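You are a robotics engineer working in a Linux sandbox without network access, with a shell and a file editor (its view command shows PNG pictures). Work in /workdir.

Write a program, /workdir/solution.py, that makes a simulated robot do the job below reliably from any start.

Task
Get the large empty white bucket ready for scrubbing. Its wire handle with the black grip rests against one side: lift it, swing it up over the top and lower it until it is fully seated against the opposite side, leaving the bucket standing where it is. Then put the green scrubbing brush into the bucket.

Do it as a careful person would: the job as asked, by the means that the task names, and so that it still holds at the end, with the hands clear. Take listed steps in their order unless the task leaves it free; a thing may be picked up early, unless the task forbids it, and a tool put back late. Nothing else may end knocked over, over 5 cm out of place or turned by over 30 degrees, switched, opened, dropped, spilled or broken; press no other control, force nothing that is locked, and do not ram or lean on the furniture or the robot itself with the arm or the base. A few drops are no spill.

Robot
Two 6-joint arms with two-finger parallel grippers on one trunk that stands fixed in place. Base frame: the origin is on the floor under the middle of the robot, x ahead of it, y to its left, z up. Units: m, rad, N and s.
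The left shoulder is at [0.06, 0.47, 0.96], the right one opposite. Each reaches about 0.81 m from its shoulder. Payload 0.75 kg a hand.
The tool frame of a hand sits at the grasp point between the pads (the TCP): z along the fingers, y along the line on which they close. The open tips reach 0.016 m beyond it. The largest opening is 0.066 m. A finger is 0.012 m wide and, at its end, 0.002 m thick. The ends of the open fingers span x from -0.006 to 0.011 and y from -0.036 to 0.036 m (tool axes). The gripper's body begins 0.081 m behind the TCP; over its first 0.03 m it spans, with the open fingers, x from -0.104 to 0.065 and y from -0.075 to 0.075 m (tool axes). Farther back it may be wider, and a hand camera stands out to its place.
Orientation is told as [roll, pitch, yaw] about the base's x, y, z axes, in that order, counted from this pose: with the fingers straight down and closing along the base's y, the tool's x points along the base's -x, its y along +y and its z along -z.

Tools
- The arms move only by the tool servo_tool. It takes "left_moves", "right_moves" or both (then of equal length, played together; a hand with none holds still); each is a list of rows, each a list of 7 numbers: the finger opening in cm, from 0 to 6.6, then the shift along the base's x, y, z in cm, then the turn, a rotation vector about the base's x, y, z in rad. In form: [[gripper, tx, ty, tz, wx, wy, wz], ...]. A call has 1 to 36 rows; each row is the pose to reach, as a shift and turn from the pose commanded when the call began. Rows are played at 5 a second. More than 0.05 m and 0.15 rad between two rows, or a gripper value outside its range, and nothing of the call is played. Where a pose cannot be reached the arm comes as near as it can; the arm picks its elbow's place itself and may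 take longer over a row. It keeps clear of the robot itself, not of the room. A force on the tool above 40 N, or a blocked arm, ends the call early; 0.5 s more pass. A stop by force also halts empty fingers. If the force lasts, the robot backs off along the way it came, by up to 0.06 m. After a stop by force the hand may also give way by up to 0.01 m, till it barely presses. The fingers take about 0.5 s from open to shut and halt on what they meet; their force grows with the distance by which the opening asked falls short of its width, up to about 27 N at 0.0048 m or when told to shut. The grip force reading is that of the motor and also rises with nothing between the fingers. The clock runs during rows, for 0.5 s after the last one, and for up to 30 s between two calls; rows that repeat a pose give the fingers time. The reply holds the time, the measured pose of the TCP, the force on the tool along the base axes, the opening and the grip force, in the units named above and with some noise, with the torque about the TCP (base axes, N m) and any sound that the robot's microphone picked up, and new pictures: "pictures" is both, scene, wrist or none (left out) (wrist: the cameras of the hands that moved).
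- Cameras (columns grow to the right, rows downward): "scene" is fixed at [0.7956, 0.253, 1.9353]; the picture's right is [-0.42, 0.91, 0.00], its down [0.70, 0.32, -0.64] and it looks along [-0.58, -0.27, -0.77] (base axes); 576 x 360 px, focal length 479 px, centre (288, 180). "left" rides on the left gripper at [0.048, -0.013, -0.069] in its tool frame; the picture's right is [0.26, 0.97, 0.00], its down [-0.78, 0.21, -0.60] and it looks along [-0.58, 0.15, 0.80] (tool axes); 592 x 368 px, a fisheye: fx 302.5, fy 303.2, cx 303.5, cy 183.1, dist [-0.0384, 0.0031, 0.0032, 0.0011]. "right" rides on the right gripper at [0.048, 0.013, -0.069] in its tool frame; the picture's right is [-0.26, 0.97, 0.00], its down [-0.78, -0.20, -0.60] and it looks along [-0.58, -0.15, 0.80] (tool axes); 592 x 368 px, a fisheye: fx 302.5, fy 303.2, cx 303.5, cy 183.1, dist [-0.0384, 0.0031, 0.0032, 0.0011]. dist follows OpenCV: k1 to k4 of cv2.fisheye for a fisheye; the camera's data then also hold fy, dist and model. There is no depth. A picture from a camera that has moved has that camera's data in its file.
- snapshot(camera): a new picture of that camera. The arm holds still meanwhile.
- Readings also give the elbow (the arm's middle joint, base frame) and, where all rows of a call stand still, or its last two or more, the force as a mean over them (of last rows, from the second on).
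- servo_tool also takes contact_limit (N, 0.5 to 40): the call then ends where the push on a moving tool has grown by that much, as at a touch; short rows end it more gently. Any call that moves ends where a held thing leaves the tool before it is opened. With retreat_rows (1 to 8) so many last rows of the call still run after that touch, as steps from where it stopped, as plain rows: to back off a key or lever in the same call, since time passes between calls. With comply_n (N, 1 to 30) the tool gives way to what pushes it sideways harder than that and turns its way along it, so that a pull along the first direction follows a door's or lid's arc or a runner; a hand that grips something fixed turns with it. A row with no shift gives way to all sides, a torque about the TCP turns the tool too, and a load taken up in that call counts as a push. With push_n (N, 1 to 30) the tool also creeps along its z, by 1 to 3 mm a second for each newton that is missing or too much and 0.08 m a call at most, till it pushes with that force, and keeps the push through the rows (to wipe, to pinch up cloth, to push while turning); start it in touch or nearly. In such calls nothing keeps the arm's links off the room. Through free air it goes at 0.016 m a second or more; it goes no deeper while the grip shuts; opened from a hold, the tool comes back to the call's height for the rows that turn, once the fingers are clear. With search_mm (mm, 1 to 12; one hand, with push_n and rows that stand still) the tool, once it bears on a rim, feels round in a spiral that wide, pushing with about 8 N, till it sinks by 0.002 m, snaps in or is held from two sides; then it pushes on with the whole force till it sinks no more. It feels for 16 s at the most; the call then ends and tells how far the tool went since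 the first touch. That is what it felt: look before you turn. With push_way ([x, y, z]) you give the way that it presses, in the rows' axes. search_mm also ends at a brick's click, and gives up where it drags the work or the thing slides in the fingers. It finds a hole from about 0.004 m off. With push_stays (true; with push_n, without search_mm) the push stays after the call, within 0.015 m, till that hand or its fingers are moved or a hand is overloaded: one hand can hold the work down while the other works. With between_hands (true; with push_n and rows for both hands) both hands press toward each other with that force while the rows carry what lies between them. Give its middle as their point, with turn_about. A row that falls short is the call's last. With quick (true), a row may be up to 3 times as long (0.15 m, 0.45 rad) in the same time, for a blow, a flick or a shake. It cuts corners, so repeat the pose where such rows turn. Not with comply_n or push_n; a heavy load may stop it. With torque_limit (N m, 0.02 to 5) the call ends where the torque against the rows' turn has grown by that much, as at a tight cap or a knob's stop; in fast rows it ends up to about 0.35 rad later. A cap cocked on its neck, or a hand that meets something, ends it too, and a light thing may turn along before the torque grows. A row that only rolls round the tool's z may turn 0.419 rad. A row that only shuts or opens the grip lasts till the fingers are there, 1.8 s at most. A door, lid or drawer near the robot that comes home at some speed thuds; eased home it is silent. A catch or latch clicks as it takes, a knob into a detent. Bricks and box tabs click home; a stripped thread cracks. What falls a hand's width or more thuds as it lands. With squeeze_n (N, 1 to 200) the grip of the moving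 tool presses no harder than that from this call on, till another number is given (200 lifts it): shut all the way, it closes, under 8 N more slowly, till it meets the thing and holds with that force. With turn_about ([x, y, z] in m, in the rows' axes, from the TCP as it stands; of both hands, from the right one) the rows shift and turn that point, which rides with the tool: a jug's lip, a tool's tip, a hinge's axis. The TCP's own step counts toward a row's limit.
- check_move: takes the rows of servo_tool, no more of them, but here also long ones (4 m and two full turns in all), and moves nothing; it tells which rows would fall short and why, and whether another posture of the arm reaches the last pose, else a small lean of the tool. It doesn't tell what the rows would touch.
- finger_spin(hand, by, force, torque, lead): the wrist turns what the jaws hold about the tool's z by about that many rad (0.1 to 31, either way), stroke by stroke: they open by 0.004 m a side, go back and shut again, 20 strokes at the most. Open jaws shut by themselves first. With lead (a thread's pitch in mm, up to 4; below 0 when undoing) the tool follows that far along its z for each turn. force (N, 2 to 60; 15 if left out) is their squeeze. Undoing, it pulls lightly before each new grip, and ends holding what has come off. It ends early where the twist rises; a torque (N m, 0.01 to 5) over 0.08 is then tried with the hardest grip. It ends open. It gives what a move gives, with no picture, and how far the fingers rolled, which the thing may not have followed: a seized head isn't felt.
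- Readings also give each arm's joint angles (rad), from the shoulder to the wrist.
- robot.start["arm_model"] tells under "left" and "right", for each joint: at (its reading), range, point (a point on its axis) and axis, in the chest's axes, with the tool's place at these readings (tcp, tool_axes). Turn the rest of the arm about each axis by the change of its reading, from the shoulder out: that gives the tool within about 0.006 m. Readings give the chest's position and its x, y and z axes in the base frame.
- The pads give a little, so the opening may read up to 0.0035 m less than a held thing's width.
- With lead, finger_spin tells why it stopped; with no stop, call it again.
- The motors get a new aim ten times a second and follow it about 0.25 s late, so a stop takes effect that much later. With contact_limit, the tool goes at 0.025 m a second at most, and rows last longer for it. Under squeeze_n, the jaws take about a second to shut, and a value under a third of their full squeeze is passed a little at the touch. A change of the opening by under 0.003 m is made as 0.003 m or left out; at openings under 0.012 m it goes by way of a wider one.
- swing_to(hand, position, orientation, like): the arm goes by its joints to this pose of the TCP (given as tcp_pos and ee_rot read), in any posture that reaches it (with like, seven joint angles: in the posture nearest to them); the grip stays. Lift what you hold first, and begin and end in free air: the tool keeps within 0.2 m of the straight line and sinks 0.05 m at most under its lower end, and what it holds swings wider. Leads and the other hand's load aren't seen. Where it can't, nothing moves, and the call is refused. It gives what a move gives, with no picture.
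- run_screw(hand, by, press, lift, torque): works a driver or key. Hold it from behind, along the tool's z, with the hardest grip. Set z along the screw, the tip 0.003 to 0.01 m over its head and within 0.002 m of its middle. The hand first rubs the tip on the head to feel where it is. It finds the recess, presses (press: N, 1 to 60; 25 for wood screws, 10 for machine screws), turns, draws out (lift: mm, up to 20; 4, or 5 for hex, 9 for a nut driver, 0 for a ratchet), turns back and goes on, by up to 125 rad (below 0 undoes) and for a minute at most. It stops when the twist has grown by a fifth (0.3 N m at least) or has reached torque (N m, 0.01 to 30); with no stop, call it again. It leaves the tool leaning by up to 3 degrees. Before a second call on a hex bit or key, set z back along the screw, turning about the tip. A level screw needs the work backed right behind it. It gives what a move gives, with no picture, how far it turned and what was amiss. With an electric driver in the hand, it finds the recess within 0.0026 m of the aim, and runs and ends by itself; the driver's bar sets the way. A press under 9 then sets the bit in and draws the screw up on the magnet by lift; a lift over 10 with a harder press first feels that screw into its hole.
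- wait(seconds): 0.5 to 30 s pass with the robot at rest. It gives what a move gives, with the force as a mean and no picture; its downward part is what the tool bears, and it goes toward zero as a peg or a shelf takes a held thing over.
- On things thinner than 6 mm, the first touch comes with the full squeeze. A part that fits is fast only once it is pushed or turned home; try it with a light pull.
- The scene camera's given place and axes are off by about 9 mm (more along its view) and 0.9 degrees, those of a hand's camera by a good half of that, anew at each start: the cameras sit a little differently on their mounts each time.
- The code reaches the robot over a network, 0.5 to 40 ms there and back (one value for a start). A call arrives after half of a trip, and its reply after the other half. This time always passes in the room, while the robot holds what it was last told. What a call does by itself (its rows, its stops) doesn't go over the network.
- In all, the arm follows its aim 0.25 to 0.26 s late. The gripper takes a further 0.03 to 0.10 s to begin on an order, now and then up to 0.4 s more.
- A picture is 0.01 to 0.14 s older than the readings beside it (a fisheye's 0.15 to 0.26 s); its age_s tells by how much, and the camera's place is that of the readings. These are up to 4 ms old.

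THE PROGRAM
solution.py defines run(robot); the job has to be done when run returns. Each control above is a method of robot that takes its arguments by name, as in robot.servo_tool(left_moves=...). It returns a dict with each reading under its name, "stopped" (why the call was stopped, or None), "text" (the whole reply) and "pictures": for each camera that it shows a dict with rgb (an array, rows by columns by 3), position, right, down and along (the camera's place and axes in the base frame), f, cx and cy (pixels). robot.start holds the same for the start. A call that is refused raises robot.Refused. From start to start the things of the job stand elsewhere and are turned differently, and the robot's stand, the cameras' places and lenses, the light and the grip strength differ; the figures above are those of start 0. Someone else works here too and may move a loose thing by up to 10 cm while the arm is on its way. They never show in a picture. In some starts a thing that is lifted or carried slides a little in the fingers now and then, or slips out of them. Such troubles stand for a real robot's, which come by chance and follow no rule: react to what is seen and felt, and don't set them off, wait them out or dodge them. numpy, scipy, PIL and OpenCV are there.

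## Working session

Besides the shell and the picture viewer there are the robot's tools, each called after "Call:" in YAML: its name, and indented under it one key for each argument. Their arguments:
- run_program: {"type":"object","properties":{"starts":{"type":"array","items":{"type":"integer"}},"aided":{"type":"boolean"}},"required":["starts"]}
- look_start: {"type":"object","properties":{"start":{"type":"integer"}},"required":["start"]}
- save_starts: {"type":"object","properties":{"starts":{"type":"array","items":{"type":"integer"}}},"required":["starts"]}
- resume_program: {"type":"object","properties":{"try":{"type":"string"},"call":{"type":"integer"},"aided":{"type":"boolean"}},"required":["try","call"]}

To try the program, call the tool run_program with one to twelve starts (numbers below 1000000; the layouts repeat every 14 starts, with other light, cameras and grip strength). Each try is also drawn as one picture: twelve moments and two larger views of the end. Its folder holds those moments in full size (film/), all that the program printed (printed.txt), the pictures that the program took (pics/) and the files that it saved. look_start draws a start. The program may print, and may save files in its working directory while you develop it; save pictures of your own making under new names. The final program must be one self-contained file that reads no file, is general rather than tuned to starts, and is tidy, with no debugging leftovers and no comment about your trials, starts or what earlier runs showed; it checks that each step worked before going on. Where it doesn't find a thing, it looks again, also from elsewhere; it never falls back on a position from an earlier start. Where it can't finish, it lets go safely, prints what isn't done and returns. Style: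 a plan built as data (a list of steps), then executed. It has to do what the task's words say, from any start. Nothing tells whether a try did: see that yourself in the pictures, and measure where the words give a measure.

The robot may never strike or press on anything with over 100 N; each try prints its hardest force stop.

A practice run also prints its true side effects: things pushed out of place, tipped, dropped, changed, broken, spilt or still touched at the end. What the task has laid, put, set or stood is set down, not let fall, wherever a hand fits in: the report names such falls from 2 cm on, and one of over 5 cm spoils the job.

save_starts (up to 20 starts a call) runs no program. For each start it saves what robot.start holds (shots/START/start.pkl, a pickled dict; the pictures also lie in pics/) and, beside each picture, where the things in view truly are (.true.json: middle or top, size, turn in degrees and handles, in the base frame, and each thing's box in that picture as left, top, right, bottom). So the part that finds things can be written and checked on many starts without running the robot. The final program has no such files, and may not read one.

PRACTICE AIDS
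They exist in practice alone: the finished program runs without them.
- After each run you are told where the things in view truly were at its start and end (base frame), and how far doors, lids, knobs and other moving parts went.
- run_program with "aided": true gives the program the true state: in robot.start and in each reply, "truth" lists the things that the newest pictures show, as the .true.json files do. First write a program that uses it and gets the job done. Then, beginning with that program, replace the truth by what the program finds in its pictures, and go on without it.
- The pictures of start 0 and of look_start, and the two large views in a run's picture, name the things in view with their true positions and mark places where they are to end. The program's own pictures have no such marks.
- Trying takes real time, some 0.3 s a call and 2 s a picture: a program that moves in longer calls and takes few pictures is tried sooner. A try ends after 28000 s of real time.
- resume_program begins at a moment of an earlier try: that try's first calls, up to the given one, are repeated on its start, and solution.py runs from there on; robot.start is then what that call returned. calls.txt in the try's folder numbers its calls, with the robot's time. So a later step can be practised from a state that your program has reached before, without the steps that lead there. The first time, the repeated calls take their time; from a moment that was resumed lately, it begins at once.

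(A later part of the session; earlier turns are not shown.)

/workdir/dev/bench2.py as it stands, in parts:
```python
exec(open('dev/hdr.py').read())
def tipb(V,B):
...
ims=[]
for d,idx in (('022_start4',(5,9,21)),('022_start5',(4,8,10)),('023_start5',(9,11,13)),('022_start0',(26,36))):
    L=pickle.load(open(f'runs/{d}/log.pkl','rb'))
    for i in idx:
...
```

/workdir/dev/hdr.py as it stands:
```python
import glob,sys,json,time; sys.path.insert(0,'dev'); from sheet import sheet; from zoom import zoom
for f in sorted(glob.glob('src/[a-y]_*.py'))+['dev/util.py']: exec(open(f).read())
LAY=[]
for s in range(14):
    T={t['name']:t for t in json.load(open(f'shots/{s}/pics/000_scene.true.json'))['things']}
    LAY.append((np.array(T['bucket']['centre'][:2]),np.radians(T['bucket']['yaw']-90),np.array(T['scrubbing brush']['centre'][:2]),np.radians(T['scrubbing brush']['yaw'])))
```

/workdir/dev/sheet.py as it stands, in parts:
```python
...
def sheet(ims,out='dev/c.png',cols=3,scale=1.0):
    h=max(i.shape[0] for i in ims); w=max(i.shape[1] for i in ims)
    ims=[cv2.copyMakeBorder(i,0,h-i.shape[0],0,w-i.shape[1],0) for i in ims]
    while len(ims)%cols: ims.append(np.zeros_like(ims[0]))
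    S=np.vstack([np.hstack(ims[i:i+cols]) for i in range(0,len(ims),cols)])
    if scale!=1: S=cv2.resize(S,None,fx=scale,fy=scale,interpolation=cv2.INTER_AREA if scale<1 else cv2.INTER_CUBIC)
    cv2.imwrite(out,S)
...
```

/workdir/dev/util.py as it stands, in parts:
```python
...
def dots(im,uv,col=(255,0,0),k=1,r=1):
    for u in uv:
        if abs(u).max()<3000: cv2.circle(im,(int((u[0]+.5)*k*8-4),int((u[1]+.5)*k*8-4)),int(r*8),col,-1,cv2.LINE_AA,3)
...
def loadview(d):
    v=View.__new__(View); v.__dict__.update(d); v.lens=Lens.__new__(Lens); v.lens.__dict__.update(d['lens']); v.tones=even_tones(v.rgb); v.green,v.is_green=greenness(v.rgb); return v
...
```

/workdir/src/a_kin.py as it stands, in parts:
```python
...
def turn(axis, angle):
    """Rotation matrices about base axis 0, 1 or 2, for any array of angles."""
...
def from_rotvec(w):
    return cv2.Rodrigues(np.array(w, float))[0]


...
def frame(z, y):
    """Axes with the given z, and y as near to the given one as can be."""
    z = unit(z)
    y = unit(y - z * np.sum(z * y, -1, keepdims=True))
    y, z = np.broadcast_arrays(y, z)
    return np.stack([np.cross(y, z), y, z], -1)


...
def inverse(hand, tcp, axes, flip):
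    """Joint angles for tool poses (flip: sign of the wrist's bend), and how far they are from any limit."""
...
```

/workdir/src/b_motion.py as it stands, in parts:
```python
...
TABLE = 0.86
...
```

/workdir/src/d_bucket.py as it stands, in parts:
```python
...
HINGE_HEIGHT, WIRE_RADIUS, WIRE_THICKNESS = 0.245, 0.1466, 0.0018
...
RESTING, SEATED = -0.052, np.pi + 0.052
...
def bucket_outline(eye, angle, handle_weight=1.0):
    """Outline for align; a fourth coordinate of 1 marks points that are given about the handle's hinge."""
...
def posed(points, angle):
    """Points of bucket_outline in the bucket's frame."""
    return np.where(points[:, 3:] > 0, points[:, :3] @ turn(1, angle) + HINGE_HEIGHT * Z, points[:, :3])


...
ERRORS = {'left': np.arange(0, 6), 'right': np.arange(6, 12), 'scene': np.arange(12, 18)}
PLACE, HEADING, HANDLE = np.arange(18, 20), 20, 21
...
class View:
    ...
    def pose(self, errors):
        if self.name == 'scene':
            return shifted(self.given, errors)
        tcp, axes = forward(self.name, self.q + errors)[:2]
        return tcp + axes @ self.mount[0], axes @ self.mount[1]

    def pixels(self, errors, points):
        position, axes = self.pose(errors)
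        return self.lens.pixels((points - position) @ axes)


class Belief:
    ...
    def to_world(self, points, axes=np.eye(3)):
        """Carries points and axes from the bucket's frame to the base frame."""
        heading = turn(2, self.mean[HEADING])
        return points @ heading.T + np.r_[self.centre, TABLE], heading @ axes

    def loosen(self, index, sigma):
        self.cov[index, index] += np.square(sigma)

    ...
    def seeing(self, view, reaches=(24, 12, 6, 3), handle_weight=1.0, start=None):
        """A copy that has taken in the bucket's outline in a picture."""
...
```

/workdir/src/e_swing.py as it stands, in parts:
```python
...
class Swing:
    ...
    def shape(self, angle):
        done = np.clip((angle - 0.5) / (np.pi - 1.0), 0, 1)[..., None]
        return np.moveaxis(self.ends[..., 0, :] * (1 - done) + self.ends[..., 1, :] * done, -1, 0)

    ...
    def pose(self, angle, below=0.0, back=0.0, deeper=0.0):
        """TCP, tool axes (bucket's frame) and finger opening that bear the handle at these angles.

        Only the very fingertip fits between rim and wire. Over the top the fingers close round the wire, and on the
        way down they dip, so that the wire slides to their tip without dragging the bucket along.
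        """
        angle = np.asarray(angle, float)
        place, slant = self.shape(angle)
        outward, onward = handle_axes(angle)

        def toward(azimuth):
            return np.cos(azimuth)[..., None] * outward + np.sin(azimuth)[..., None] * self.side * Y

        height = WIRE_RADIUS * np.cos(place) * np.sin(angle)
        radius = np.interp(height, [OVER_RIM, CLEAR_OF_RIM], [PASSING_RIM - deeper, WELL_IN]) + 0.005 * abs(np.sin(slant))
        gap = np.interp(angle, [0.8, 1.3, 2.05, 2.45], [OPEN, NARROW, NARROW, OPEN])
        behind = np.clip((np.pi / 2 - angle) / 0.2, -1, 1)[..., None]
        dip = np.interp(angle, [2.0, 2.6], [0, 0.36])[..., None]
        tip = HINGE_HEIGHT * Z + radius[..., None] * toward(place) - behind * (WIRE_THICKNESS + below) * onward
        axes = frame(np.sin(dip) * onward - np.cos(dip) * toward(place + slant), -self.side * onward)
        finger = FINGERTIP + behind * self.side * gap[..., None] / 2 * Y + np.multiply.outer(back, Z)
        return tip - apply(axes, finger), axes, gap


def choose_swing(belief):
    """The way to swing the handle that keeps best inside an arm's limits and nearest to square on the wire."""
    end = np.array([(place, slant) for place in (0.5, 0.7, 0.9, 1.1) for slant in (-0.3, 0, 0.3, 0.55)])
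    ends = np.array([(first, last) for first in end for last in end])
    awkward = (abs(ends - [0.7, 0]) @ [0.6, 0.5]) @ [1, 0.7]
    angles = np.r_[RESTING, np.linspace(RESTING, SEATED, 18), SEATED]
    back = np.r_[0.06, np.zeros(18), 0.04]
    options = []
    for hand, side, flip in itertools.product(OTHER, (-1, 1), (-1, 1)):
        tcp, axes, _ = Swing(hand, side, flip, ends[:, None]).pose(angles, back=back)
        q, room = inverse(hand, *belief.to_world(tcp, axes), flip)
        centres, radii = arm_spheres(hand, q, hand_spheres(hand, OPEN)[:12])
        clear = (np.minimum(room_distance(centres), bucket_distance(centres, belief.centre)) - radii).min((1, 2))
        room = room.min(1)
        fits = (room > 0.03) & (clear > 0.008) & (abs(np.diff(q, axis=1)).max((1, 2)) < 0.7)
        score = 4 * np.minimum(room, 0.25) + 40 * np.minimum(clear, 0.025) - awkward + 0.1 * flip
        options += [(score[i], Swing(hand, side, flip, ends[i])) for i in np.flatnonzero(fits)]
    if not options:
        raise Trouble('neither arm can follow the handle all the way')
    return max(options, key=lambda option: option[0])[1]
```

View /workdir/runs/024_start0/film.png

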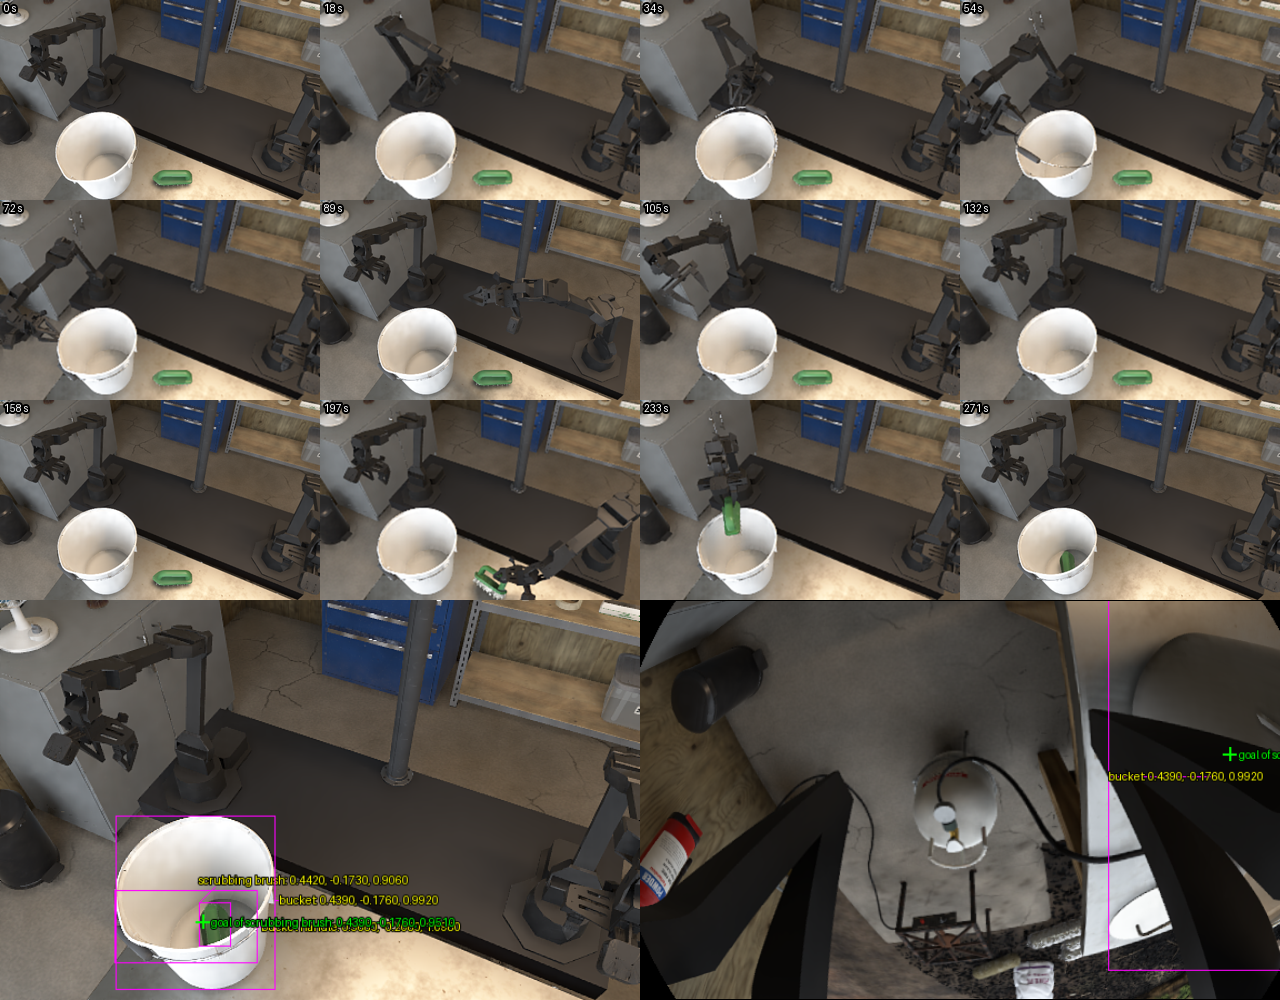

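```bash
cd /workdir; cat > dev/lg.sh <<'E'
#!/bin/bash
# compact log
awk '{k=$1" "$2; if ($2=="brush" && k==p) {if ($4>q) {b=$0;q=$4}} else {if (b!="") print b; b=$0; q=$4}; p=k} END{print b}' /workdir/runs/$1/log.txt | sed -e 's/  */ /g' -e 's/\[ /[/g' -e 's/\. / /g' -e 's/\.\]/]/g' -e 's/array//g' | cut -c1-175
E
chmod +x dev/lg.sh; dev/lg.sh 024_start1
```

```text
== get the arms ready None
== find the bucket 1.6
 orient q 0.61 lead 33
 1 found q 0.61 r [1 -14 -12 7 43 8] tip r 213.7 z 453.4 psi -0.04 [0.431 -0.15 ] 181 | psi -0.05 [0.437, -0.142] 182 t0
== reach under the handle 7.2
 swing left -1 1 [0.7 0 1.1 0.55] [0.88, 0.89]
 2 look q 0.59 l [-13 2 -13 -15 -34 -20] tip r 219.1 z 455.4 psi -0.05 [0.438 -0.147] 179 | psi -0.05 [0.437, -0.142] 182 t0
 3 look q 0.61 l [-22 4 -11 2 -59 -36] tip r 216.3 z 247.0 psi -0.04 [0.437 -0.146] 180 | psi -0.05 [0.437, -0.142] 182 t0
 4 look q 0.55 l [-25 11 -16 -3 -48 -37] tip r 175.9 z 230.1 psi -0.04 [0.438 -0.147] 179 | psi -0.05 [0.437, -0.142] 182 t0
 5 look q 0.57 l [-28 11 -16 1 -48 -39] tip r 151.3 z 229.7 psi -0.04 [0.438 -0.147] 180 | psi -0.05 [0.437, -0.142] 182 t0
== lift the handle 36.4
 6 look q 0.62 l [-27 13 -17 1 -48 -38] tip r 143.6 z 229.4 psi -0.04 [0.438 -0.147] 180 | psi -0.05 [0.437, -0.142] 182 t0
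 7 look q 0.70 l [-25 10 -7 21 -59 -52] tip r 131.7 z 288.0 psi -0.05 [0.44 -0.151] 180 | psi -0.05 [0.438, -0.143] 182 t0
Could not lift the handle: the handle did not come up.
== back off 45.8
== find the bucket 49.4
 recover q 0.61 lead 28 psi -0.04
 9 found q 0.61 r [4 0 -30 -5 47 22] tip r 206.6 z 451.9 psi -0.04 [0.437 -0.153] 180 | psi -0.05 [0.438, -0.143] 182 t0
== reach under the handle 60.4
 swing left -1 1 [0.7 0 1.1 0.55] [0.88, 0.89]
10 look q 0.60 l [-32 7 -15 14 -44 -44] tip r 213.9 z 448.3 psi -0.05 [0.437 -0.152] 179 | psi -0.05 [0.438, -0.143] 182 t0
11 look q 0.63 l [-26 11 -16 10 -58 -41] tip r 209.5 z 246.5 psi -0.04 [0.437 -0.152] 180 | psi -0.05 [0.438, -0.143] 182 t0
12 look q 0.58 l [-28 17 -23 6 -51 -42] tip r 171.6 z 229.2 psi -0.04 [0.437 -0.152] 179 | psi -0.05 [0.438, -0.143] 182 t0
13 look q 0.56 l [-30 19 -25 7 -53 -42] tip r 149.3 z 232.0 psi -0.04 [0.438 -0.152] 180 | psi -0.05 [0.438, -0.143] 182 t0
== lift the handle 86.8
14 look q 0.62 l [-29 20 -26 7 -53 -41] tip r 141.9 z 231.5 psi -0.04 [0.438 -0.152] 179 | psi -0.05 [0.438, -0.143] 182 t0
15 look q 0.70 l [-27 18 -18 18 -60 -46] tip r 130.5 z 284.0 psi 0.42 [0.438 -0.154] 179 | psi 0.42 [0.438, -0.143] 181 t0
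== swing the handle over the top 95.4
16 look q 0.66 l [-32 8 -18 30 -41 -64] tip r 110.6 z 325.1 psi 0.97 [0.437 -0.15 ] 180 | psi 0.97 [0.439, -0.142] 181 t0
17 look q 0.57 l [-27 -3 -10 51 -44 -79] tip r 133.2 z 290.4 psi 2.44 [0.437 -0.15 ] 180 | psi 2.46 [0.434, -0.138] 183 t0
18 look q 0.56 l [-26 -4 -11 52 -40 -85] tip r 129.2 z 292.0 psi 2.43 [0.436 -0.15 ] 180 | psi 2.46 [0.432, -0.138] 184 t0
== lower the handle till it is seated 112.4
19 look q 0.59 l [-29 -5 -16 56 -28 -85] tip r 136.2 z 274.2 psi 2.75 [0.434 -0.148] 181 | psi 2.77 [0.43, -0.134] 186 t0
20 look q 0.51 l [-31 -6 -13 55 -33 -94] tip r 143.8 z 255.7 psi 3.04 [0.433 -0.145] 182 | psi 3.02 [0.432, -0.132] 187 t0
== see the handle seated 129.4
21 look q 0.54 l [-41 8 -6 33 -62 -66] tip r 202.8 z 442.0 psi 3.23 [0.432 -0.143] 182 | psi 3.19 [0.431, -0.132] 187 t0
22 look q 0.55 r [-11 10 -52 7 32 36] tip r 215.7 z 449.4 psi 3.12 [0.436 -0.138] 182 | psi 3.19 [0.431, -0.132] 187 t0
== find the brush 141.6
24 locate ('q 0.76', ([0.512, 0.12 , 0.896]), ([1., -2., 13])) | brush [0.505, 0.128, 0.902] yaw 13 tilt 0 low 0.860
== pick up the brush 150.0
 take l end-1 t58 cam-in
25 brush q 0.73 l d [-1 -3 7] [-1 2 -2] at [0.511 0.116 0.903] [-0 0 11] gap 0.0653 | brush [0.505, 0.128, 0.902] yaw 13 tilt 0 low 0.860
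26 brush q 0.74 l d [-0 1 0] [0 -0 0] at [0.51 0.116 0.903] [-0 0 11] gap 0.0653 | brush [0.505, 0.128, 0.902] yaw 13 tilt 0 low 0.860
27 brush q 0.64 l d [-1 0 -1] [1 -0 0] at [0.51 0.117 0.902] [1 0 11] gap 0.0565 | brush [0.505, 0.128, 0.902] yaw 13 tilt 0 low 0.860
 !! servo_tool stopped in row 5 (left hand): the held thing left the tool; the commanded pose is now the measured one []
Could not pick up the brush: the left arm was stopped.
== back off 179.7
== find the brush 186.4
29 locate ('q 0.76', ([0.504, 0.119, 0.897]), ([0., -2., 12])) | brush [0.497, 0.128, 0.902] yaw 12 tilt 0 low 0.860
== pick up the brush 198.7
 take l end-1 t58 cam-in
30 brush q 0.72 l d [-1 -2 7] [-1 2 -2] at [0.503 0.116 0.903] [-1 0 11] gap 0.0655 | brush [0.497, 0.128, 0.902] yaw 12 tilt 0 low 0.860
31 brush q 0.73 l d [-1 -0 -1] [0 -0 -0] at [0.502 0.116 0.903] [-1 -0 11] gap 0.0655 | brush [0.497, 0.128, 0.902] yaw 12 tilt 0 low 0.860
32 brush q 0.62 l d [0 0 -0] [1 0 0] at [0.502 0.117 0.902] [1 0 11] gap 0.0554 | brush [0.497, 0.128, 0.902] yaw 12 tilt 0 low 0.860
33 held q 0.67 l d [1 -0 -0] [-1 -0 -0] at [0.502 0.118 0.959] [-1 0 10] gap 0.0252 | brush [0.496, 0.129, 0.959] yaw 12 tilt 1 low 0.916
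== get the brush into the better hand 232.9
34 held q 0.60 l d [-3 -0 -4] [3 2 0] at [0.425 0.144 0.988] [69 1 -88] gap 0.0252 | brush [0.423, 0.152, 0.992] yaw -87 tilt 69 low 0.947
 take r end+1 t15 cam-out
35 brush q 0.57 r d [-12 26 8] [1 -1 -4] at [0.42 0.152 1.008] [67 4 -93] gap 0.0659 | brush [0.416, 0.148, 0.986] yaw -89 tilt 66 low 0.939
Could not get the brush into the better hand: a pose is beyond the right arm.
== back off 256.8
== get the brush into the better hand 258.7
36 held q 0.66 l d [-2 -0 -2] [-0 -2 1] at [0.42 0.14 0.981] [66 -1 -92] gap 0.0252 | brush [0.416, 0.147, 0.986] yaw -89 tilt 66 low 0.940
 take r end+1 t15 cam-out
37 brush q 0.61 r d [10 16 -1] [1 2 -5] at [0.418 0.152 1.014] [68 5 -90] gap 0.0659 | brush [0.415, 0.147, 0.991] yaw -87 tilt 66 low 0.944
38 brush q 0.57 r d [1 -2 -0] [2 2 -0] at [0.418 0.152 1.013] [69 6 -89] gap 0.0659 | brush [0.415, 0.147, 0.991] yaw -87 tilt 66 low 0.943
39 brush q 0.57 r d [-3 -2 -0] [-2 -1 0] at [0.416 0.155 1.01 ] [67 6 -89] gap 0.0659 | brush [0.414, 0.147, 0.99] yaw -87 tilt 66 low 0.943
40 brush q 0.58 r d [2 -3 0] [-0 0 0] at [0.415 0.153 1.007] [67 6 -89] gap 0.0561 | brush [0.414, 0.147, 0.99] yaw -87 tilt 66 low 0.942
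41 held q 0.58 r d [-1 1 1] [0 -0 0] at [0.415 0.153 1.01 ] [67 6 -90] gap 0.0223 | brush [0.414, 0.146, 0.992] yaw -88 tilt 66 low 0.944
== bring the brush over the bucket 300.9
42 held q 0.57 r d [3 -0 1] [-3 -9 -0] at [0.39 -0.178 1.216] [-3 -4 -139] gap 0.0216 | brush [0.39, -0.177, 1.206] yaw -134 tilt 8 low 1.153
43 look q 0.80 r [-22 15 -43 14 43 48] tip r 75.6 z 358.5 psi 3.13 [0.439 -0.136] 183 | psi 3.19 [0.431, -0.132] 187 t0
== set the brush down in the bucket 309.4
44 look q 0.80 r [-30 21 -45 23 37 32] tip r 34.1 z 276.5 psi 3.13 [0.44 -0.134] 183 | psi 3.19 [0.431, -0.132] 187 t0
45 held q 0.62 r d [-2 0 -1] [-1 -2 0] at [0.421 -0.15 1.125] [-4 -16 -138] gap 0.0216 | brush [0.415, -0.147, 1.123] yaw -133 tilt 16 low 1.059
46 held q 0.58 r d [-0 0 1] [0 4 0] at [0.45 -0.126 0.922] [-3 -11 -139] gap 0.0218 | brush [0.439, -0.125, 0.921] yaw -135 tilt 12 low 0.862
== see the brush in the bucket 335.1
== take the hands clear 341.8
Done: the handle is seated on the other side and the brush is in the bucket.
```

```bash
cd /workdir; dev/lg.sh 024_start4;  dev/lg.sh 024_start5 | head -52
```

```text
== get the arms ready None
== find the bucket 1.6
 orient q 0.46 lead 3
 orient q 0.62 lead 28
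 2 found q 0.62 l [-4 -18 -7 16 49 54] tip r 201.3 z 462.2 psi -0.05 [0.474 -0.089] 112 | psi -0.05 [0.482, -0.099] 115 t0
== reach under the handle 18.7
 swing right 1 1 [0.9 0 0.7 0 ] [0.91, 0.75]
 3 look q 0.58 r [26 7 -1 -14 -111 -3] tip r 249.1 z 466.1 psi -0.05 [0.498 -0.072] 116 | psi -0.05 [0.482, -0.099] 115 t0
 4 look q 0.64 r [30 14 7 -74 -149 43] tip r 211.6 z 254.1 psi -0.04 [0.495 -0.075] 115 | psi -0.05 [0.482, -0.099] 115 t0
 5 look q 0.59 r [39 27 -11 -78 -117 37] tip r 178.8 z 230.5 psi -0.05 [0.495 -0.081] 116 | psi -0.05 [0.482, -0.099] 115 t0
 6 look q 0.58 r [38 29 -18 -73 -110 31] tip r 150.2 z 231.8 psi -0.05 [0.495 -0.082] 116 | psi -0.05 [0.482, -0.099] 115 t0
== lift the handle 47.8
 7 look q 0.61 r [37 30 -23 -73 -108 28] tip r 141.8 z 232.2 psi -0.05 [0.495 -0.082] 116 | psi -0.05 [0.482, -0.099] 115 t0
 8 look q 0.57 r [41 23 -16 -64 -105 32] tip r 134.4 z 283.2 psi 0.48 [0.497 -0.082] 117 | psi 0.47 [0.482, -0.099] 115 t0
== swing the handle over the top 57.0
 9 look q 0.68 r [43 21 -23 -53 -87 37] tip r 113.1 z 319.0 psi 0.97 [0.495 -0.084] 117 | psi 0.94 [0.482, -0.1] 116 t0
10 look q 0.52 r [53 19 -25 -73 -85 52] tip r 111.0 z 314.3 psi 2.32 [0.493 -0.089] 117 | psi 2.33 [0.481, -0.1] 116 t0
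11 look q 0.58 r [51 19 -22 -67 -96 50] tip r 128.6 z 287.1 psi 2.68 [0.493 -0.089] 117 | psi 2.68 [0.481, -0.1] 116 t0
== lower the handle till it is seated 73.4
12 look q 0.59 r [52 16 -24 -72 -96 55] tip r 141.4 z 274.6 psi 2.84 [0.492 -0.089] 117 | psi 2.85 [0.481, -0.1] 116 t0
13 look q 0.58 r [49 23 -28 -65 -92 44] tip r 146.3 z 256.7 psi 3.02 [0.493 -0.088] 117 | psi 3.02 [0.481, -0.1] 115 t0
== see the handle seated 88.4
14 look q 0.56 r [54 27 -41 -71 -76 44] tip r 224.6 z 450.0 psi 3.20 [0.493 -0.088] 118 | psi 3.19 [0.481, -0.1] 115 t0
15 look q 0.54 l [2 -1 -8 75 32 -17] tip r 216.9 z 455.2 psi 3.12 [0.489 -0.085] 118 | psi 3.19 [0.481, -0.1] 115 t0
== find the brush 100.5
17 locate ('q 0.75', ([0.39 , 0.291, 0.9 ]), ([0., -0., 73])) | brush [0.391, 0.277, 0.902] yaw 71 tilt 0 low 0.860
== pick up the brush 109.0
 take l end+1 t58 cam-out
18 brush q 0.23 l d [8 -36 0] [8 -3 5] at [0.447 0.288 0.897] [8 -3 78] gap 0.0659 | brush [0.46, 0.339, 0.902] yaw 70 tilt 0 low 0.860
Could not pick up the brush: the brush is not where it was.
== back off 122.8
== find the brush 124.7
20 locate ('q 0.76', ([0.457, 0.354, 0.9 ]), ([1., -1., 72])) | brush [0.46, 0.339, 0.902] yaw 70 tilt 0 low 0.860
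== pick up the brush 133.2
 take l end-1 t58 cam-out
21 brush q 0.69 l d [1 -2 5] [-1 0 0] at [0.46 0.354 0.905] [-0 -0 72] gap 0.0659 | brush [0.46, 0.339, 0.902] yaw 70 tilt 0 low 0.860
22 brush q 0.66 l d [0 0 0] [-1 1 0] at [0.459 0.354 0.905] [-1 0 72] gap 0.0659 | brush [0.46, 0.339, 0.902] yaw 70 tilt 0 low 0.860
23 brush q 0.65 l d [-1 -1 1] [1 -1 -0] at [0.46 0.353 0.907] [-0 -0 72] gap 0.0562 | brush [0.46, 0.339, 0.902] yaw 70 tilt 0 low 0.860
24 held q 0.67 l d [2 1 1] [0 0 1] at [0.46 0.351 0.957] [0 0 73] gap 0.0250 | brush [0.461, 0.336, 0.952] yaw 71 tilt 1 low 0.909
== get the brush into the better hand 160.1
 !! servo_tool stopped in row 7 (left hand): the held thing left the tool; the commanded pose is now the measured one []
Could not get the brush into the better hand: the left arm was stopped on its way.
== back off 163.0
== find the brush 167.4
26 locate ('q 0.72', ([0.403, 0.236, 0.9 ]), ([1., -1., 49])) | brush [0.402, 0.222, 0.902] yaw 48 tilt 0 low 0.860
== pick up the brush 174.6
 take l end+1 t58 cam-out
27 brush q 0.70 l d [-0 -0 5] [-1 1 -1] at [0.403 0.234 0.904] [-0 0 49] gap 0.0659 | brush [0.402, 0.222, 0.902] yaw 48 tilt 0 low 0.860
28 brush q 0.71 l d [-0 -0 1] [-0 0 -0] at [0.403 0.234 0.905] [-0 0 48] gap 0.0659 | brush [0.402, 0.222, 0.902] yaw 48 tilt 0 low 0.860
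29 brush q 0.67 l d [0 -1 -0] [0 -1 -1] at [0.404 0.234 0.905] [-0 -0 48] gap 0.0558 | brush [0.402, 0.222, 0.902] yaw 48 tilt 0 low 0.860
30 held q 0.65 l d [1 -1 -0] [-1 1 1] at [0.404 0.232 0.966] [1 1 49] gap 0.0250 | brush [0.403, 0.22, 0.961] yaw 48 tilt 1 low 0.919
== get the brush into the better hand 206.0
31 held q 0.60 l d [-0 0 -0] [-0 -0 -0] at [0.366 0.219 0.976] [-23 -25 66] gap 0.0250 | brush [0.364, 0.21, 0.972] yaw 65 tilt 33 low 0.891
 take r end-1 t30 cam-out
32 brush q 0.64 r d [4 9 9] [1 -2 0] at [0.354 0.224 0.984] [-22 -25 68] gap 0.0655 | brush [0.361, 0.207, 0.974] yaw 66 tilt 33 low 0.894
33 brush q 0.59 r d [-2 2 1] [0 0 -0] at [0.352 0.224 0.983] [-22 -25 68] gap 0.0655 | brush [0.361, 0.207, 0.974] yaw 66 tilt 33 low 0.894
34 brush q 0.51 r d [-2 0 2] [-0 -0 -0] at [0.351 0.222 0.984] [-23 -26 68] gap 0.0566 | brush [0.36, 0.207, 0.975] yaw 66 tilt 33 low 0.895
35 held q 0.65 r d [-2 -1 -2] [1 1 0] at [0.351 0.223 0.986] [-22 -25 68] gap 0.0242 | brush [0.36, 0.206, 0.977] yaw 65 tilt 33 low 0.897
== bring the brush over the bucket 240.8
36 held q 0.59 r d [-0 0 1] [-0 0 -0] at [0.446 -0.123 1.203] [1 2 43] gap 0.0242 | brush [0.436, -0.135, 1.201] yaw 41 tilt 1 low 1.156
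37 look q 0.62 r [57 23 -36 -63 -76 38] tip r 84.7 z 358.4 psi 3.12 [0.489 -0.084] 118 | psi 3.19 [0.481, -0.1] 115 t0
== set the brush down in the bucket 249.7
38 look q 0.81 r [58 30 -35 -66 -86 40] tip r 51.9 z 282.5 psi 3.12 [0.491 -0.082] 118 | psi 3.19 [0.481, -0.1] 115 t0
39 held q 0.65 r d [-1 1 0] [-1 -0 -0] at [0.466 -0.098 1.123] [0 9 42] gap 0.0242 | brush [0.456, -0.114, 1.124] yaw 41 tilt 9 low 1.070
40 held q 0.60 r d [1 -1 -1] [1 0 0] at [0.495 -0.083 0.922] [-0 15 42] gap 0.0242 | brush [0.485, -0.102, 0.924] yaw 40 tilt 15 low 0.862
== see the brush in the bucket 274.9
== take the hands clear 281.2
Done: the handle is seated on the other side and the brush is in the bucket.
== get the arms ready None
== find the bucket 1.6
 orient q 0.56 lead 21
 1 found q 0.56 r [2 -12 -8 1 25 -9] tip r 196.5 z 453.0 psi -0.05 [0.432 -0.091] 149 | psi -0.05 [0.437, -0.084] 151 t0
== reach under the handle 7.4
 swing right 1 1 [0.7 0 0.7 0 ] [0.91, 0.71]
 2 look q 0.59 r [1 -16 -12 2 37 -8] tip r 210.1 z 450.2 psi -0.05 [0.43 -0.093] 149 | psi -0.05 [0.437, -0.084] 151 t0
 3 look q 0.52 r [3 1 -5 38 37 -51] tip r 219.7 z 232.9 psi -0.05 [0.43 -0.083] 151 | psi -0.05 [0.437, -0.084] 151 t0
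 4 look q 0.56 r [4 -6 -5 45 28 -63] tip r 174.7 z 227.6 psi -0.05 [0.43 -0.082] 151 | psi -0.05 [0.437, -0.084] 151 t0
 5 look q 0.62 r [3 -12 -4 44 21 -70] tip r 159.3 z 229.1 psi -0.05 [0.436 -0.072] 150 | psi -0.05 [0.437, -0.084] 151 t0
== lift the handle 28.7
 6 look q 0.62 r [1 -8 -8 40 22 -66] tip r 141.2 z 226.8 psi -0.04 [0.435 -0.073] 150 | psi -0.05 [0.437, -0.084] 151 t0
 7 UNSEEN q 0.62 r [1 -8 -8 40 22 -66] tip r 128.9 z 287.1 psi -0.04 [0.435 -0.073] 150 | psi 0.23 [0.447, -0.085] 153 t4
Could not lift the handle: the bucket is not where it was.
== back off 37.4
== find the bucket 41.3
 recover q 0.62 lead 24 psi -0.06
 9 found q 0.62 r [-3 -8 -1 15 15 -37] tip r 193.0 z 442.6 psi -0.06 [0.435 -0.086] 153 | psi -0.05 [0.441, -0.086] 154 t0
== reach under the handle 50.5
 swing right 1 1 [0.7 0 0.7 0 ] [0.91, 0.71]
10 look q 0.57 r [-2 -11 -0 12 17 -32] tip r 211.5 z 446.1 psi -0.04 [0.435 -0.087] 153 | psi -0.05 [0.441, -0.086] 154 t0
11 look q 0.59 r [8 4 -11 28 46 -55] tip r 225.3 z 245.3 psi -0.03 [0.44 -0.081] 153 | psi -0.05 [0.441, -0.086] 154 t0
12 look q 0.55 r [4 9 -15 42 48 -54] tip r 174.8 z 224.5 psi -0.03 [0.442 -0.075] 154 | psi -0.05 [0.441, -0.086] 154 t0
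13 look q 0.47 r [5 8 -16 39 46 -59] tip r 150.6 z 231.9 psi -0.04 [0.442 -0.076] 154 | psi -0.05 [0.441, -0.086] 154 t0
== lift the handle 70.3
14 look q 0.62 r [6 7 -17 42 46 -63] tip r 137.1 z 229.9 psi -0.04 [0.436 -0.08 ] 152 | psi -0.05 [0.441, -0.086] 154 t0
15 look q 0.62 r [3 12 -27 45 50 -63] tip r 123.9 z 288.6 psi 0.43 [0.435 -0.082] 153 | psi 0.43 [0.441, -0.087] 154 t0
== swing the handle over the top 79.7
16 look q 0.62 r [-6 19 -39 32 57 -39] tip r 98.4 z 331.8 psi 1.03 [0.435 -0.082] 153 | psi 1.00 [0.44, -0.088] 155 t0
17 look q 0.52 r [-2 8 -21 24 23 -22] tip r 114.7 z 315.6 psi 2.36 [0.435 -0.082] 155 | psi 2.35 [0.44, -0.088] 155 t0
18 look q 0.58 r [-3 11 -20 27 17 -21] tip r 129.4 z 287.7 psi 2.67 [0.435 -0.082] 155 | psi 2.68 [0.44, -0.088] 155 t0
== lower the handle till it is seated 96.7
19 look q 0.58 r [-3 10 -19 29 16 -23] tip r 140.1 z 275.3 psi 2.83 [0.435 -0.082] 155 | psi 2.84 [0.44, -0.088] 155 t0
20 look q 0.62 r [-4 11 -20 31 18 -30] tip r 145.9 z 253.3 psi 3.04 [0.435 -0.082] 155 | psi 3.04 [0.44, -0.088] 155 t0
== see the handle seated 111.3
21 look q 0.55 r [-5 11 -25 31 21 -27] tip r 212.4 z 450.0 psi 3.12 [0.435 -0.082] 155 | psi 3.19 [0.44, -0.088] 155 t0
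22 look q 0.58 l [-9 -3 -7 68 26 18] tip r 220.4 z 442.2 psi 3.11 [0.434 -0.08 ] 155 | psi 3.19 [0.44, -0.088] 155 t0
Could not see the handle seated: the handle is not seated.
== back off 123.4
== find the bucket 125.5
 recover q 0.52 lead 12 psi 3.19
24 found q 0.52 r [-0 6 -33 19 37 -32] tip r 199.2 z 448.7 psi 3.19 [0.432 -0.085] 156 | psi 3.19 [0.44, -0.088] 155 t0
== see the handle seated 134.8
25 look q 0.51 r [-2 9 -29 33 28 -30] tip r 208.4 z 443.6 psi 3.12 [0.432 -0.082] 154 | psi 3.19 [0.44, -0.088] 155 t0
26 look q 0.58 l [-14 -4 -10 71 31 17] tip r 218.6 z 447.3 psi 3.12 [0.432 -0.081] 154 | psi 3.19 [0.44, -0.088] 155 t0
== find the brush 147.2
28 locate ('q 0.77', ([0.419, 0.307, 0.903]), ([2., -2., 175])) | brush [0.431, 0.307, 0.902] yaw 177 tilt 0 low 0.860
== pick up the brush 155.1
 take l end+1 t58 cam-in
29 brush q 0.64 l d [-20 -27 7] [-2 4 5] at [0.444 0.333 0.908] [-1 1 -179] gap 0.0660 | brush [0.431, 0.307, 0.902] yaw 177 tilt 0 low 0.860
30 brush q 0.69 l d [1 1 1] [0 0 -0] at [0.444 0.332 0.909] [-1 2 -180] gap 0.0660 | brush [0.431, 0.307, 0.902] yaw 177 tilt 0 low 0.860
31 brush q 0.62 l d [0 4 1] [-0 -0 -0] at [0.443 0.329 0.91 ] [-1 1 -180] gap 0.0660 | brush [0.431, 0.307, 0.902] yaw 177 tilt 0 low 0.860
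```

```bash
cd /workdir; cat > dev/t.py <<'E'
exec(open('dev/hdr.py').read())
def zo(V,B,box,k=4,tag=''):
    x=B.mean[np.r_[ERRORS[V.name],18:22]]; eye=(V.pose(x[:6])[0]-[x[6],x[7],TABLE])@turn(2,x[8]); o=bucket_outline(eye,x[9])
    im=cv2.resize((255*(V.rgb[...,::-1]/255)**.8).astype(np.uint8),None,fx=k,fy=k,interpolation=cv2.INTER_CUBIC)
    dots(im,V.pixels(x[:6],posed(o[0][o[3]>0],x[9])@turn(2,x[8]).T+[x[6],x[7],TABLE]),(0,0,255),k,1.6)
    im=im[box[1]*k:box[3]*k,box[0]*k:box[2]*k].copy(); cv2.putText(im,tag,(5,20),0,.7,(0,200,0),2); return im
ims=[]
for d,i,box in (('023_start5',11,(250,0,450,270)),('024_start1',6,(130,0,330,270))):
    L=pickle.load(open(f'runs/{d}/log.pkl','rb')); v,b,t,step=L[i]
    V=loadview(v); B=Belief(); B.__dict__.update(copy.deepcopy(b)); B.loosen(np.r_[PLACE, HEADING], [0.001, 0.001, 0.005])
    F=B.seeing(V); B.loosen(np.r_[PLACE, HEADING], [0.006, 0.006, 0.05]); G=B.seeing(V,(40,20,8,3))
    ims+=[zo(V,F,box,3,'tight %.2f'%F.quality),zo(V,G,box,3,'loose %.2f'%G.quality)]
sheet(ims,cols=4,scale=.83)
E
python3 dev/t.py
```

```text
(no output)
```

View /workdir/dev/c.png

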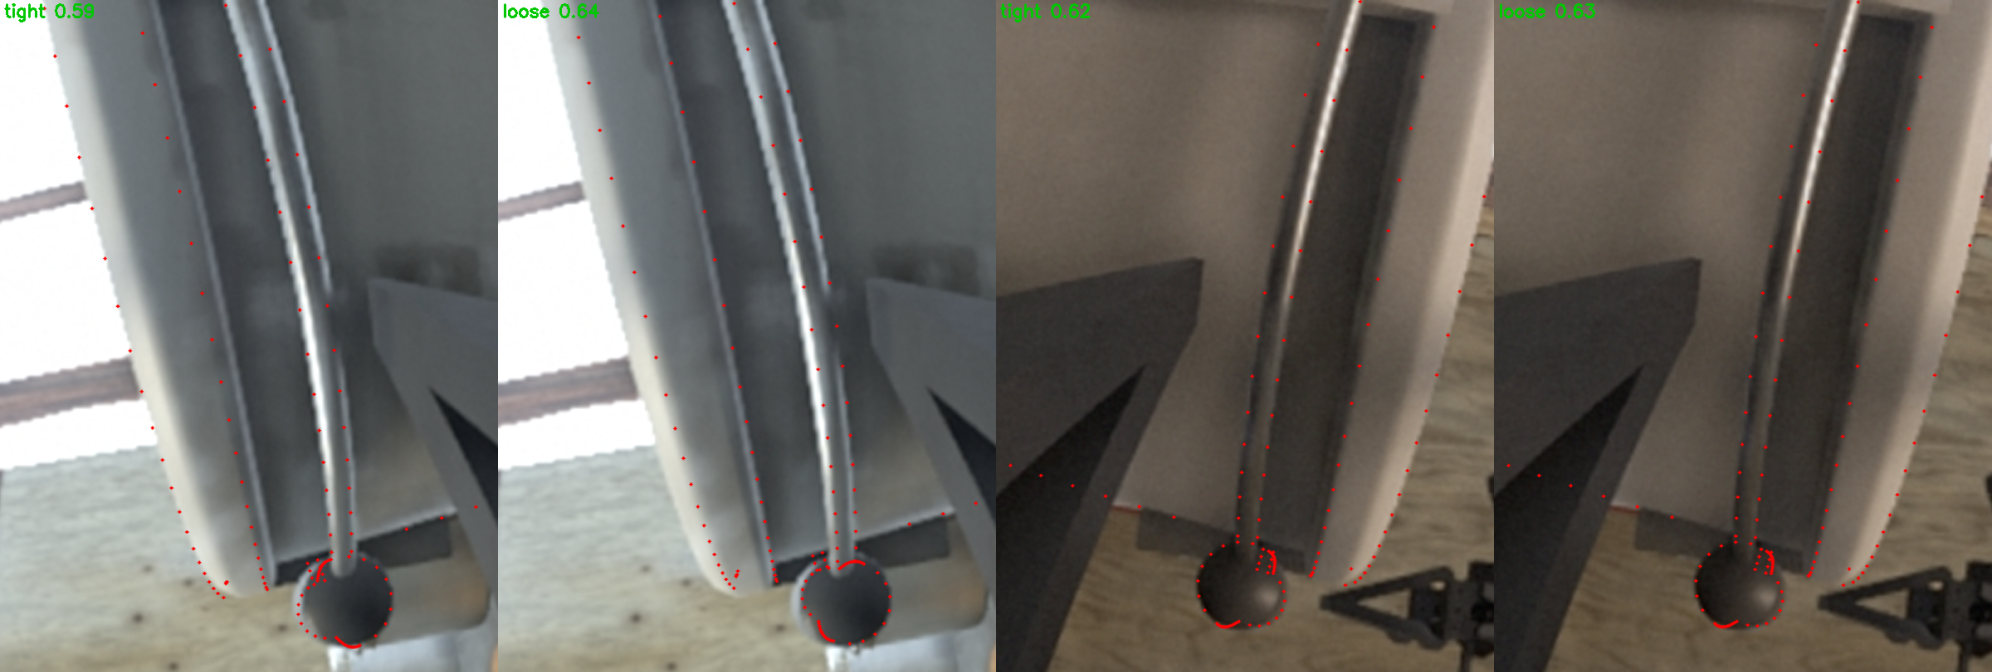

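```bash
cd /workdir; cat > dev/ed.py <<'E'
def rep(f,old,new):
    s=open(f).read(); assert s.count(old)==1,(f,old,s.count(old)); open(f,'w').write(s.replace(old,new))
def between(f,a,b,new):
    s=open(f).read(); i=s.index(a); j=s.index(b,i); open(f,'w').write(s[:i]+new+s[j:])
E
python3 - <<'E'
exec(open('dev/ed.py').read())
f='src/e_swing.py'
between(f,"        dip = np.interp","        finger = ",'''        dip = np.interp(angle, [2.0, 2.6], [0, 0.36])[..., None] * np.cross(onward, toward(place))
        tip = HINGE_HEIGHT * Z + radius[..., None] * toward(place) - behind * (WIRE_THICKNESS + below) * onward
        dipped = Rotation.from_rotvec(dip.reshape(-1, 3)).as_matrix().reshape(dip.shape + (3,))
        axes = dipped @ frame(-toward(place + slant), -self.side * onward)
''')
rep(f,"(angle - 0.5) / (np.pi - 1.0)","(angle - 0.5) / 1.8")
between(f,"    end = np.array(","    angles = np.r_",'''    end = np.array([(place, slant) for place in (0.5, 0.7, 0.9, 1.1) for slant in (-0.3, 0, 0.3, 0.55, 0.8, 1.0)])
    ends = np.array([(first, last) for first in end for last in end])
    awkward = (1.0 / np.cos(ends[..., 0]) + 0.5 * abs(ends[..., 1])) @ [1, 1]
''')
E
cat > dev/sw14.py <<'E'
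exec(open('dev/hdr.py').read())
for s,(c,h,_,_) in enumerate(LAY):
    out=[]
    for dc,dh in ((0,0),((.01,.01),.05),((-.01,-.01),-.05)):
        B=Belief(); B.mean[PLACE]=c+dc; B.mean[HEADING]=h+dh; t0=time.time()
        try: w=choose_swing(B); 
        except Trouble: out.append('none'); continue
        a=np.linspace(RESTING,SEATED,60); q,room=inverse(w.hand,*B.to_world(*w.pose(a)[:2]),w.flip)
        out.append('%s%+d%+d %s %.2f'%(w.hand[0],w.side,w.flip,w.ends.ravel(),room.min()))
    print(s,c,'%.0f'%(np.degrees(h)%360),' | '.join(out),'%.1fs'%(time.time()-t0))
print(w.pose(np.array([0.,3.0]))[1][:,:,2])
E
python3 dev/sw14.py
```

```text
0 [ 0.458 -0.17 ] 178 r+1+1 [ 0.5 -0.3  0.7  0.8] 0.42 | r+1+1 [ 0.5 -0.3  0.7  0.8] 0.41 | r+1+1 [ 0.5 -0.3  0.7  0.8] 0.43 1.0s
1 [ 0.437 -0.142] 182 r+1+1 [ 0.5 -0.3  0.7  0.8] 0.42 | r+1+1 [ 0.5 -0.3  0.7  0.8] 0.40 | r+1+1 [ 0.5 -0.3  0.7  0.8] 0.44 0.9s
2 [0.372 0.032] 164 r+1+1 [0.5  0.3  0.5  0.55] 0.59 | r+1+1 [0.5  0.3  0.5  0.55] 0.34 | r+1+1 [0.5 0.3 0.5 0.3] 0.31 0.8s
3 [ 0.444 -0.087] 127 r+1+1 [0.5 0.3 0.5 0. ] 0.51 | r+1+1 [0.5 0.3 0.5 0. ] 0.40 | r+1+1 [0.5 0.3 0.5 0. ] 0.51 0.8s
4 [ 0.482 -0.099] 115 r+1+1 [0.5  0.55 0.5  0.  ] 0.52 | r+1+1 [0.5  0.55 0.5  0.  ] 0.46 | r+1+1 [0.5  0.55 0.5  0.  ] 0.56 0.8s
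5 [ 0.437 -0.084] 151 r+1+1 [0.5 0.  0.5 0.3] 0.48 | r+1+1 [0.5  0.   0.5  0.55] 0.71 | r+1+1 [0.5 0.  0.5 0.3] 0.56 0.9s
6 [ 0.438 -0.015] 193 l-1+1 [0.5 0.  0.5 0.8] 0.51 | l-1+1 [0.5 0.  0.5 0.8] 0.58 | l-1+1 [0.5 0.  0.5 0.8] 0.42 0.8s
7 [ 0.445 -0.079] 120 r+1+1 [0.5 0.3 0.5 0. ] 0.32 | r+1+1 [0.5 0.3 0.5 0. ] 0.29 | r+1+1 [0.5 0.3 0.5 0. ] 0.34 0.8s
8 [ 0.442 -0.084] 126 r+1+1 [0.5 0.3 0.5 0. ] 0.49 | r+1+1 [0.5 0.3 0.5 0. ] 0.41 | r+1+1 [0.5 0.3 0.5 0. ] 0.50 0.8s
9 [ 0.49  -0.046] 111 r+1+1 [0.5 0.8 0.5 0. ] 0.34 | r+1+1 [0.5 0.8 0.5 0. ] 0.27 | r+1+1 [0.5 0.8 0.5 0. ] 0.36 0.9s
10 [ 0.405 -0.015] 207 l-1+1 [0.5 0.3 0.5 0.3] 0.35 | l-1+1 [0.5 0.3 0.5 0.3] 0.42 | l-1+1 [0.5 0.3 0.5 0.3] 0.26 0.8s
11 [ 0.381 -0.079] 192 l-1+1 [0.5 0.3 0.5 0.8] 0.63 | l-1+1 [0.5 0.3 0.7 0.3] 0.34 | l-1+1 [0.5 0.3 0.5 0.8] 0.56 0.8s
12 [ 0.479 -0.095] 143 r+1+1 [0.5 0.  0.5 0.3] 0.46 | r+1+1 [0.5 0.  0.5 0.3] 0.24 | r+1+1 [0.5 0.  0.5 0.3] 0.55 1.0s
13 [0.46 0.01] 243 l-1+1 [0.5 0.8 0.5 0. ] 0.33 | l-1+1 [0.5 0.8 0.5 0. ] 0.29 | l-1+1 [0.5 0.8 0.5 0. ] 0.34 1.0s
[[-0.267  0.964  0.   ]
 [ 0.763  0.449 -0.465]]
```

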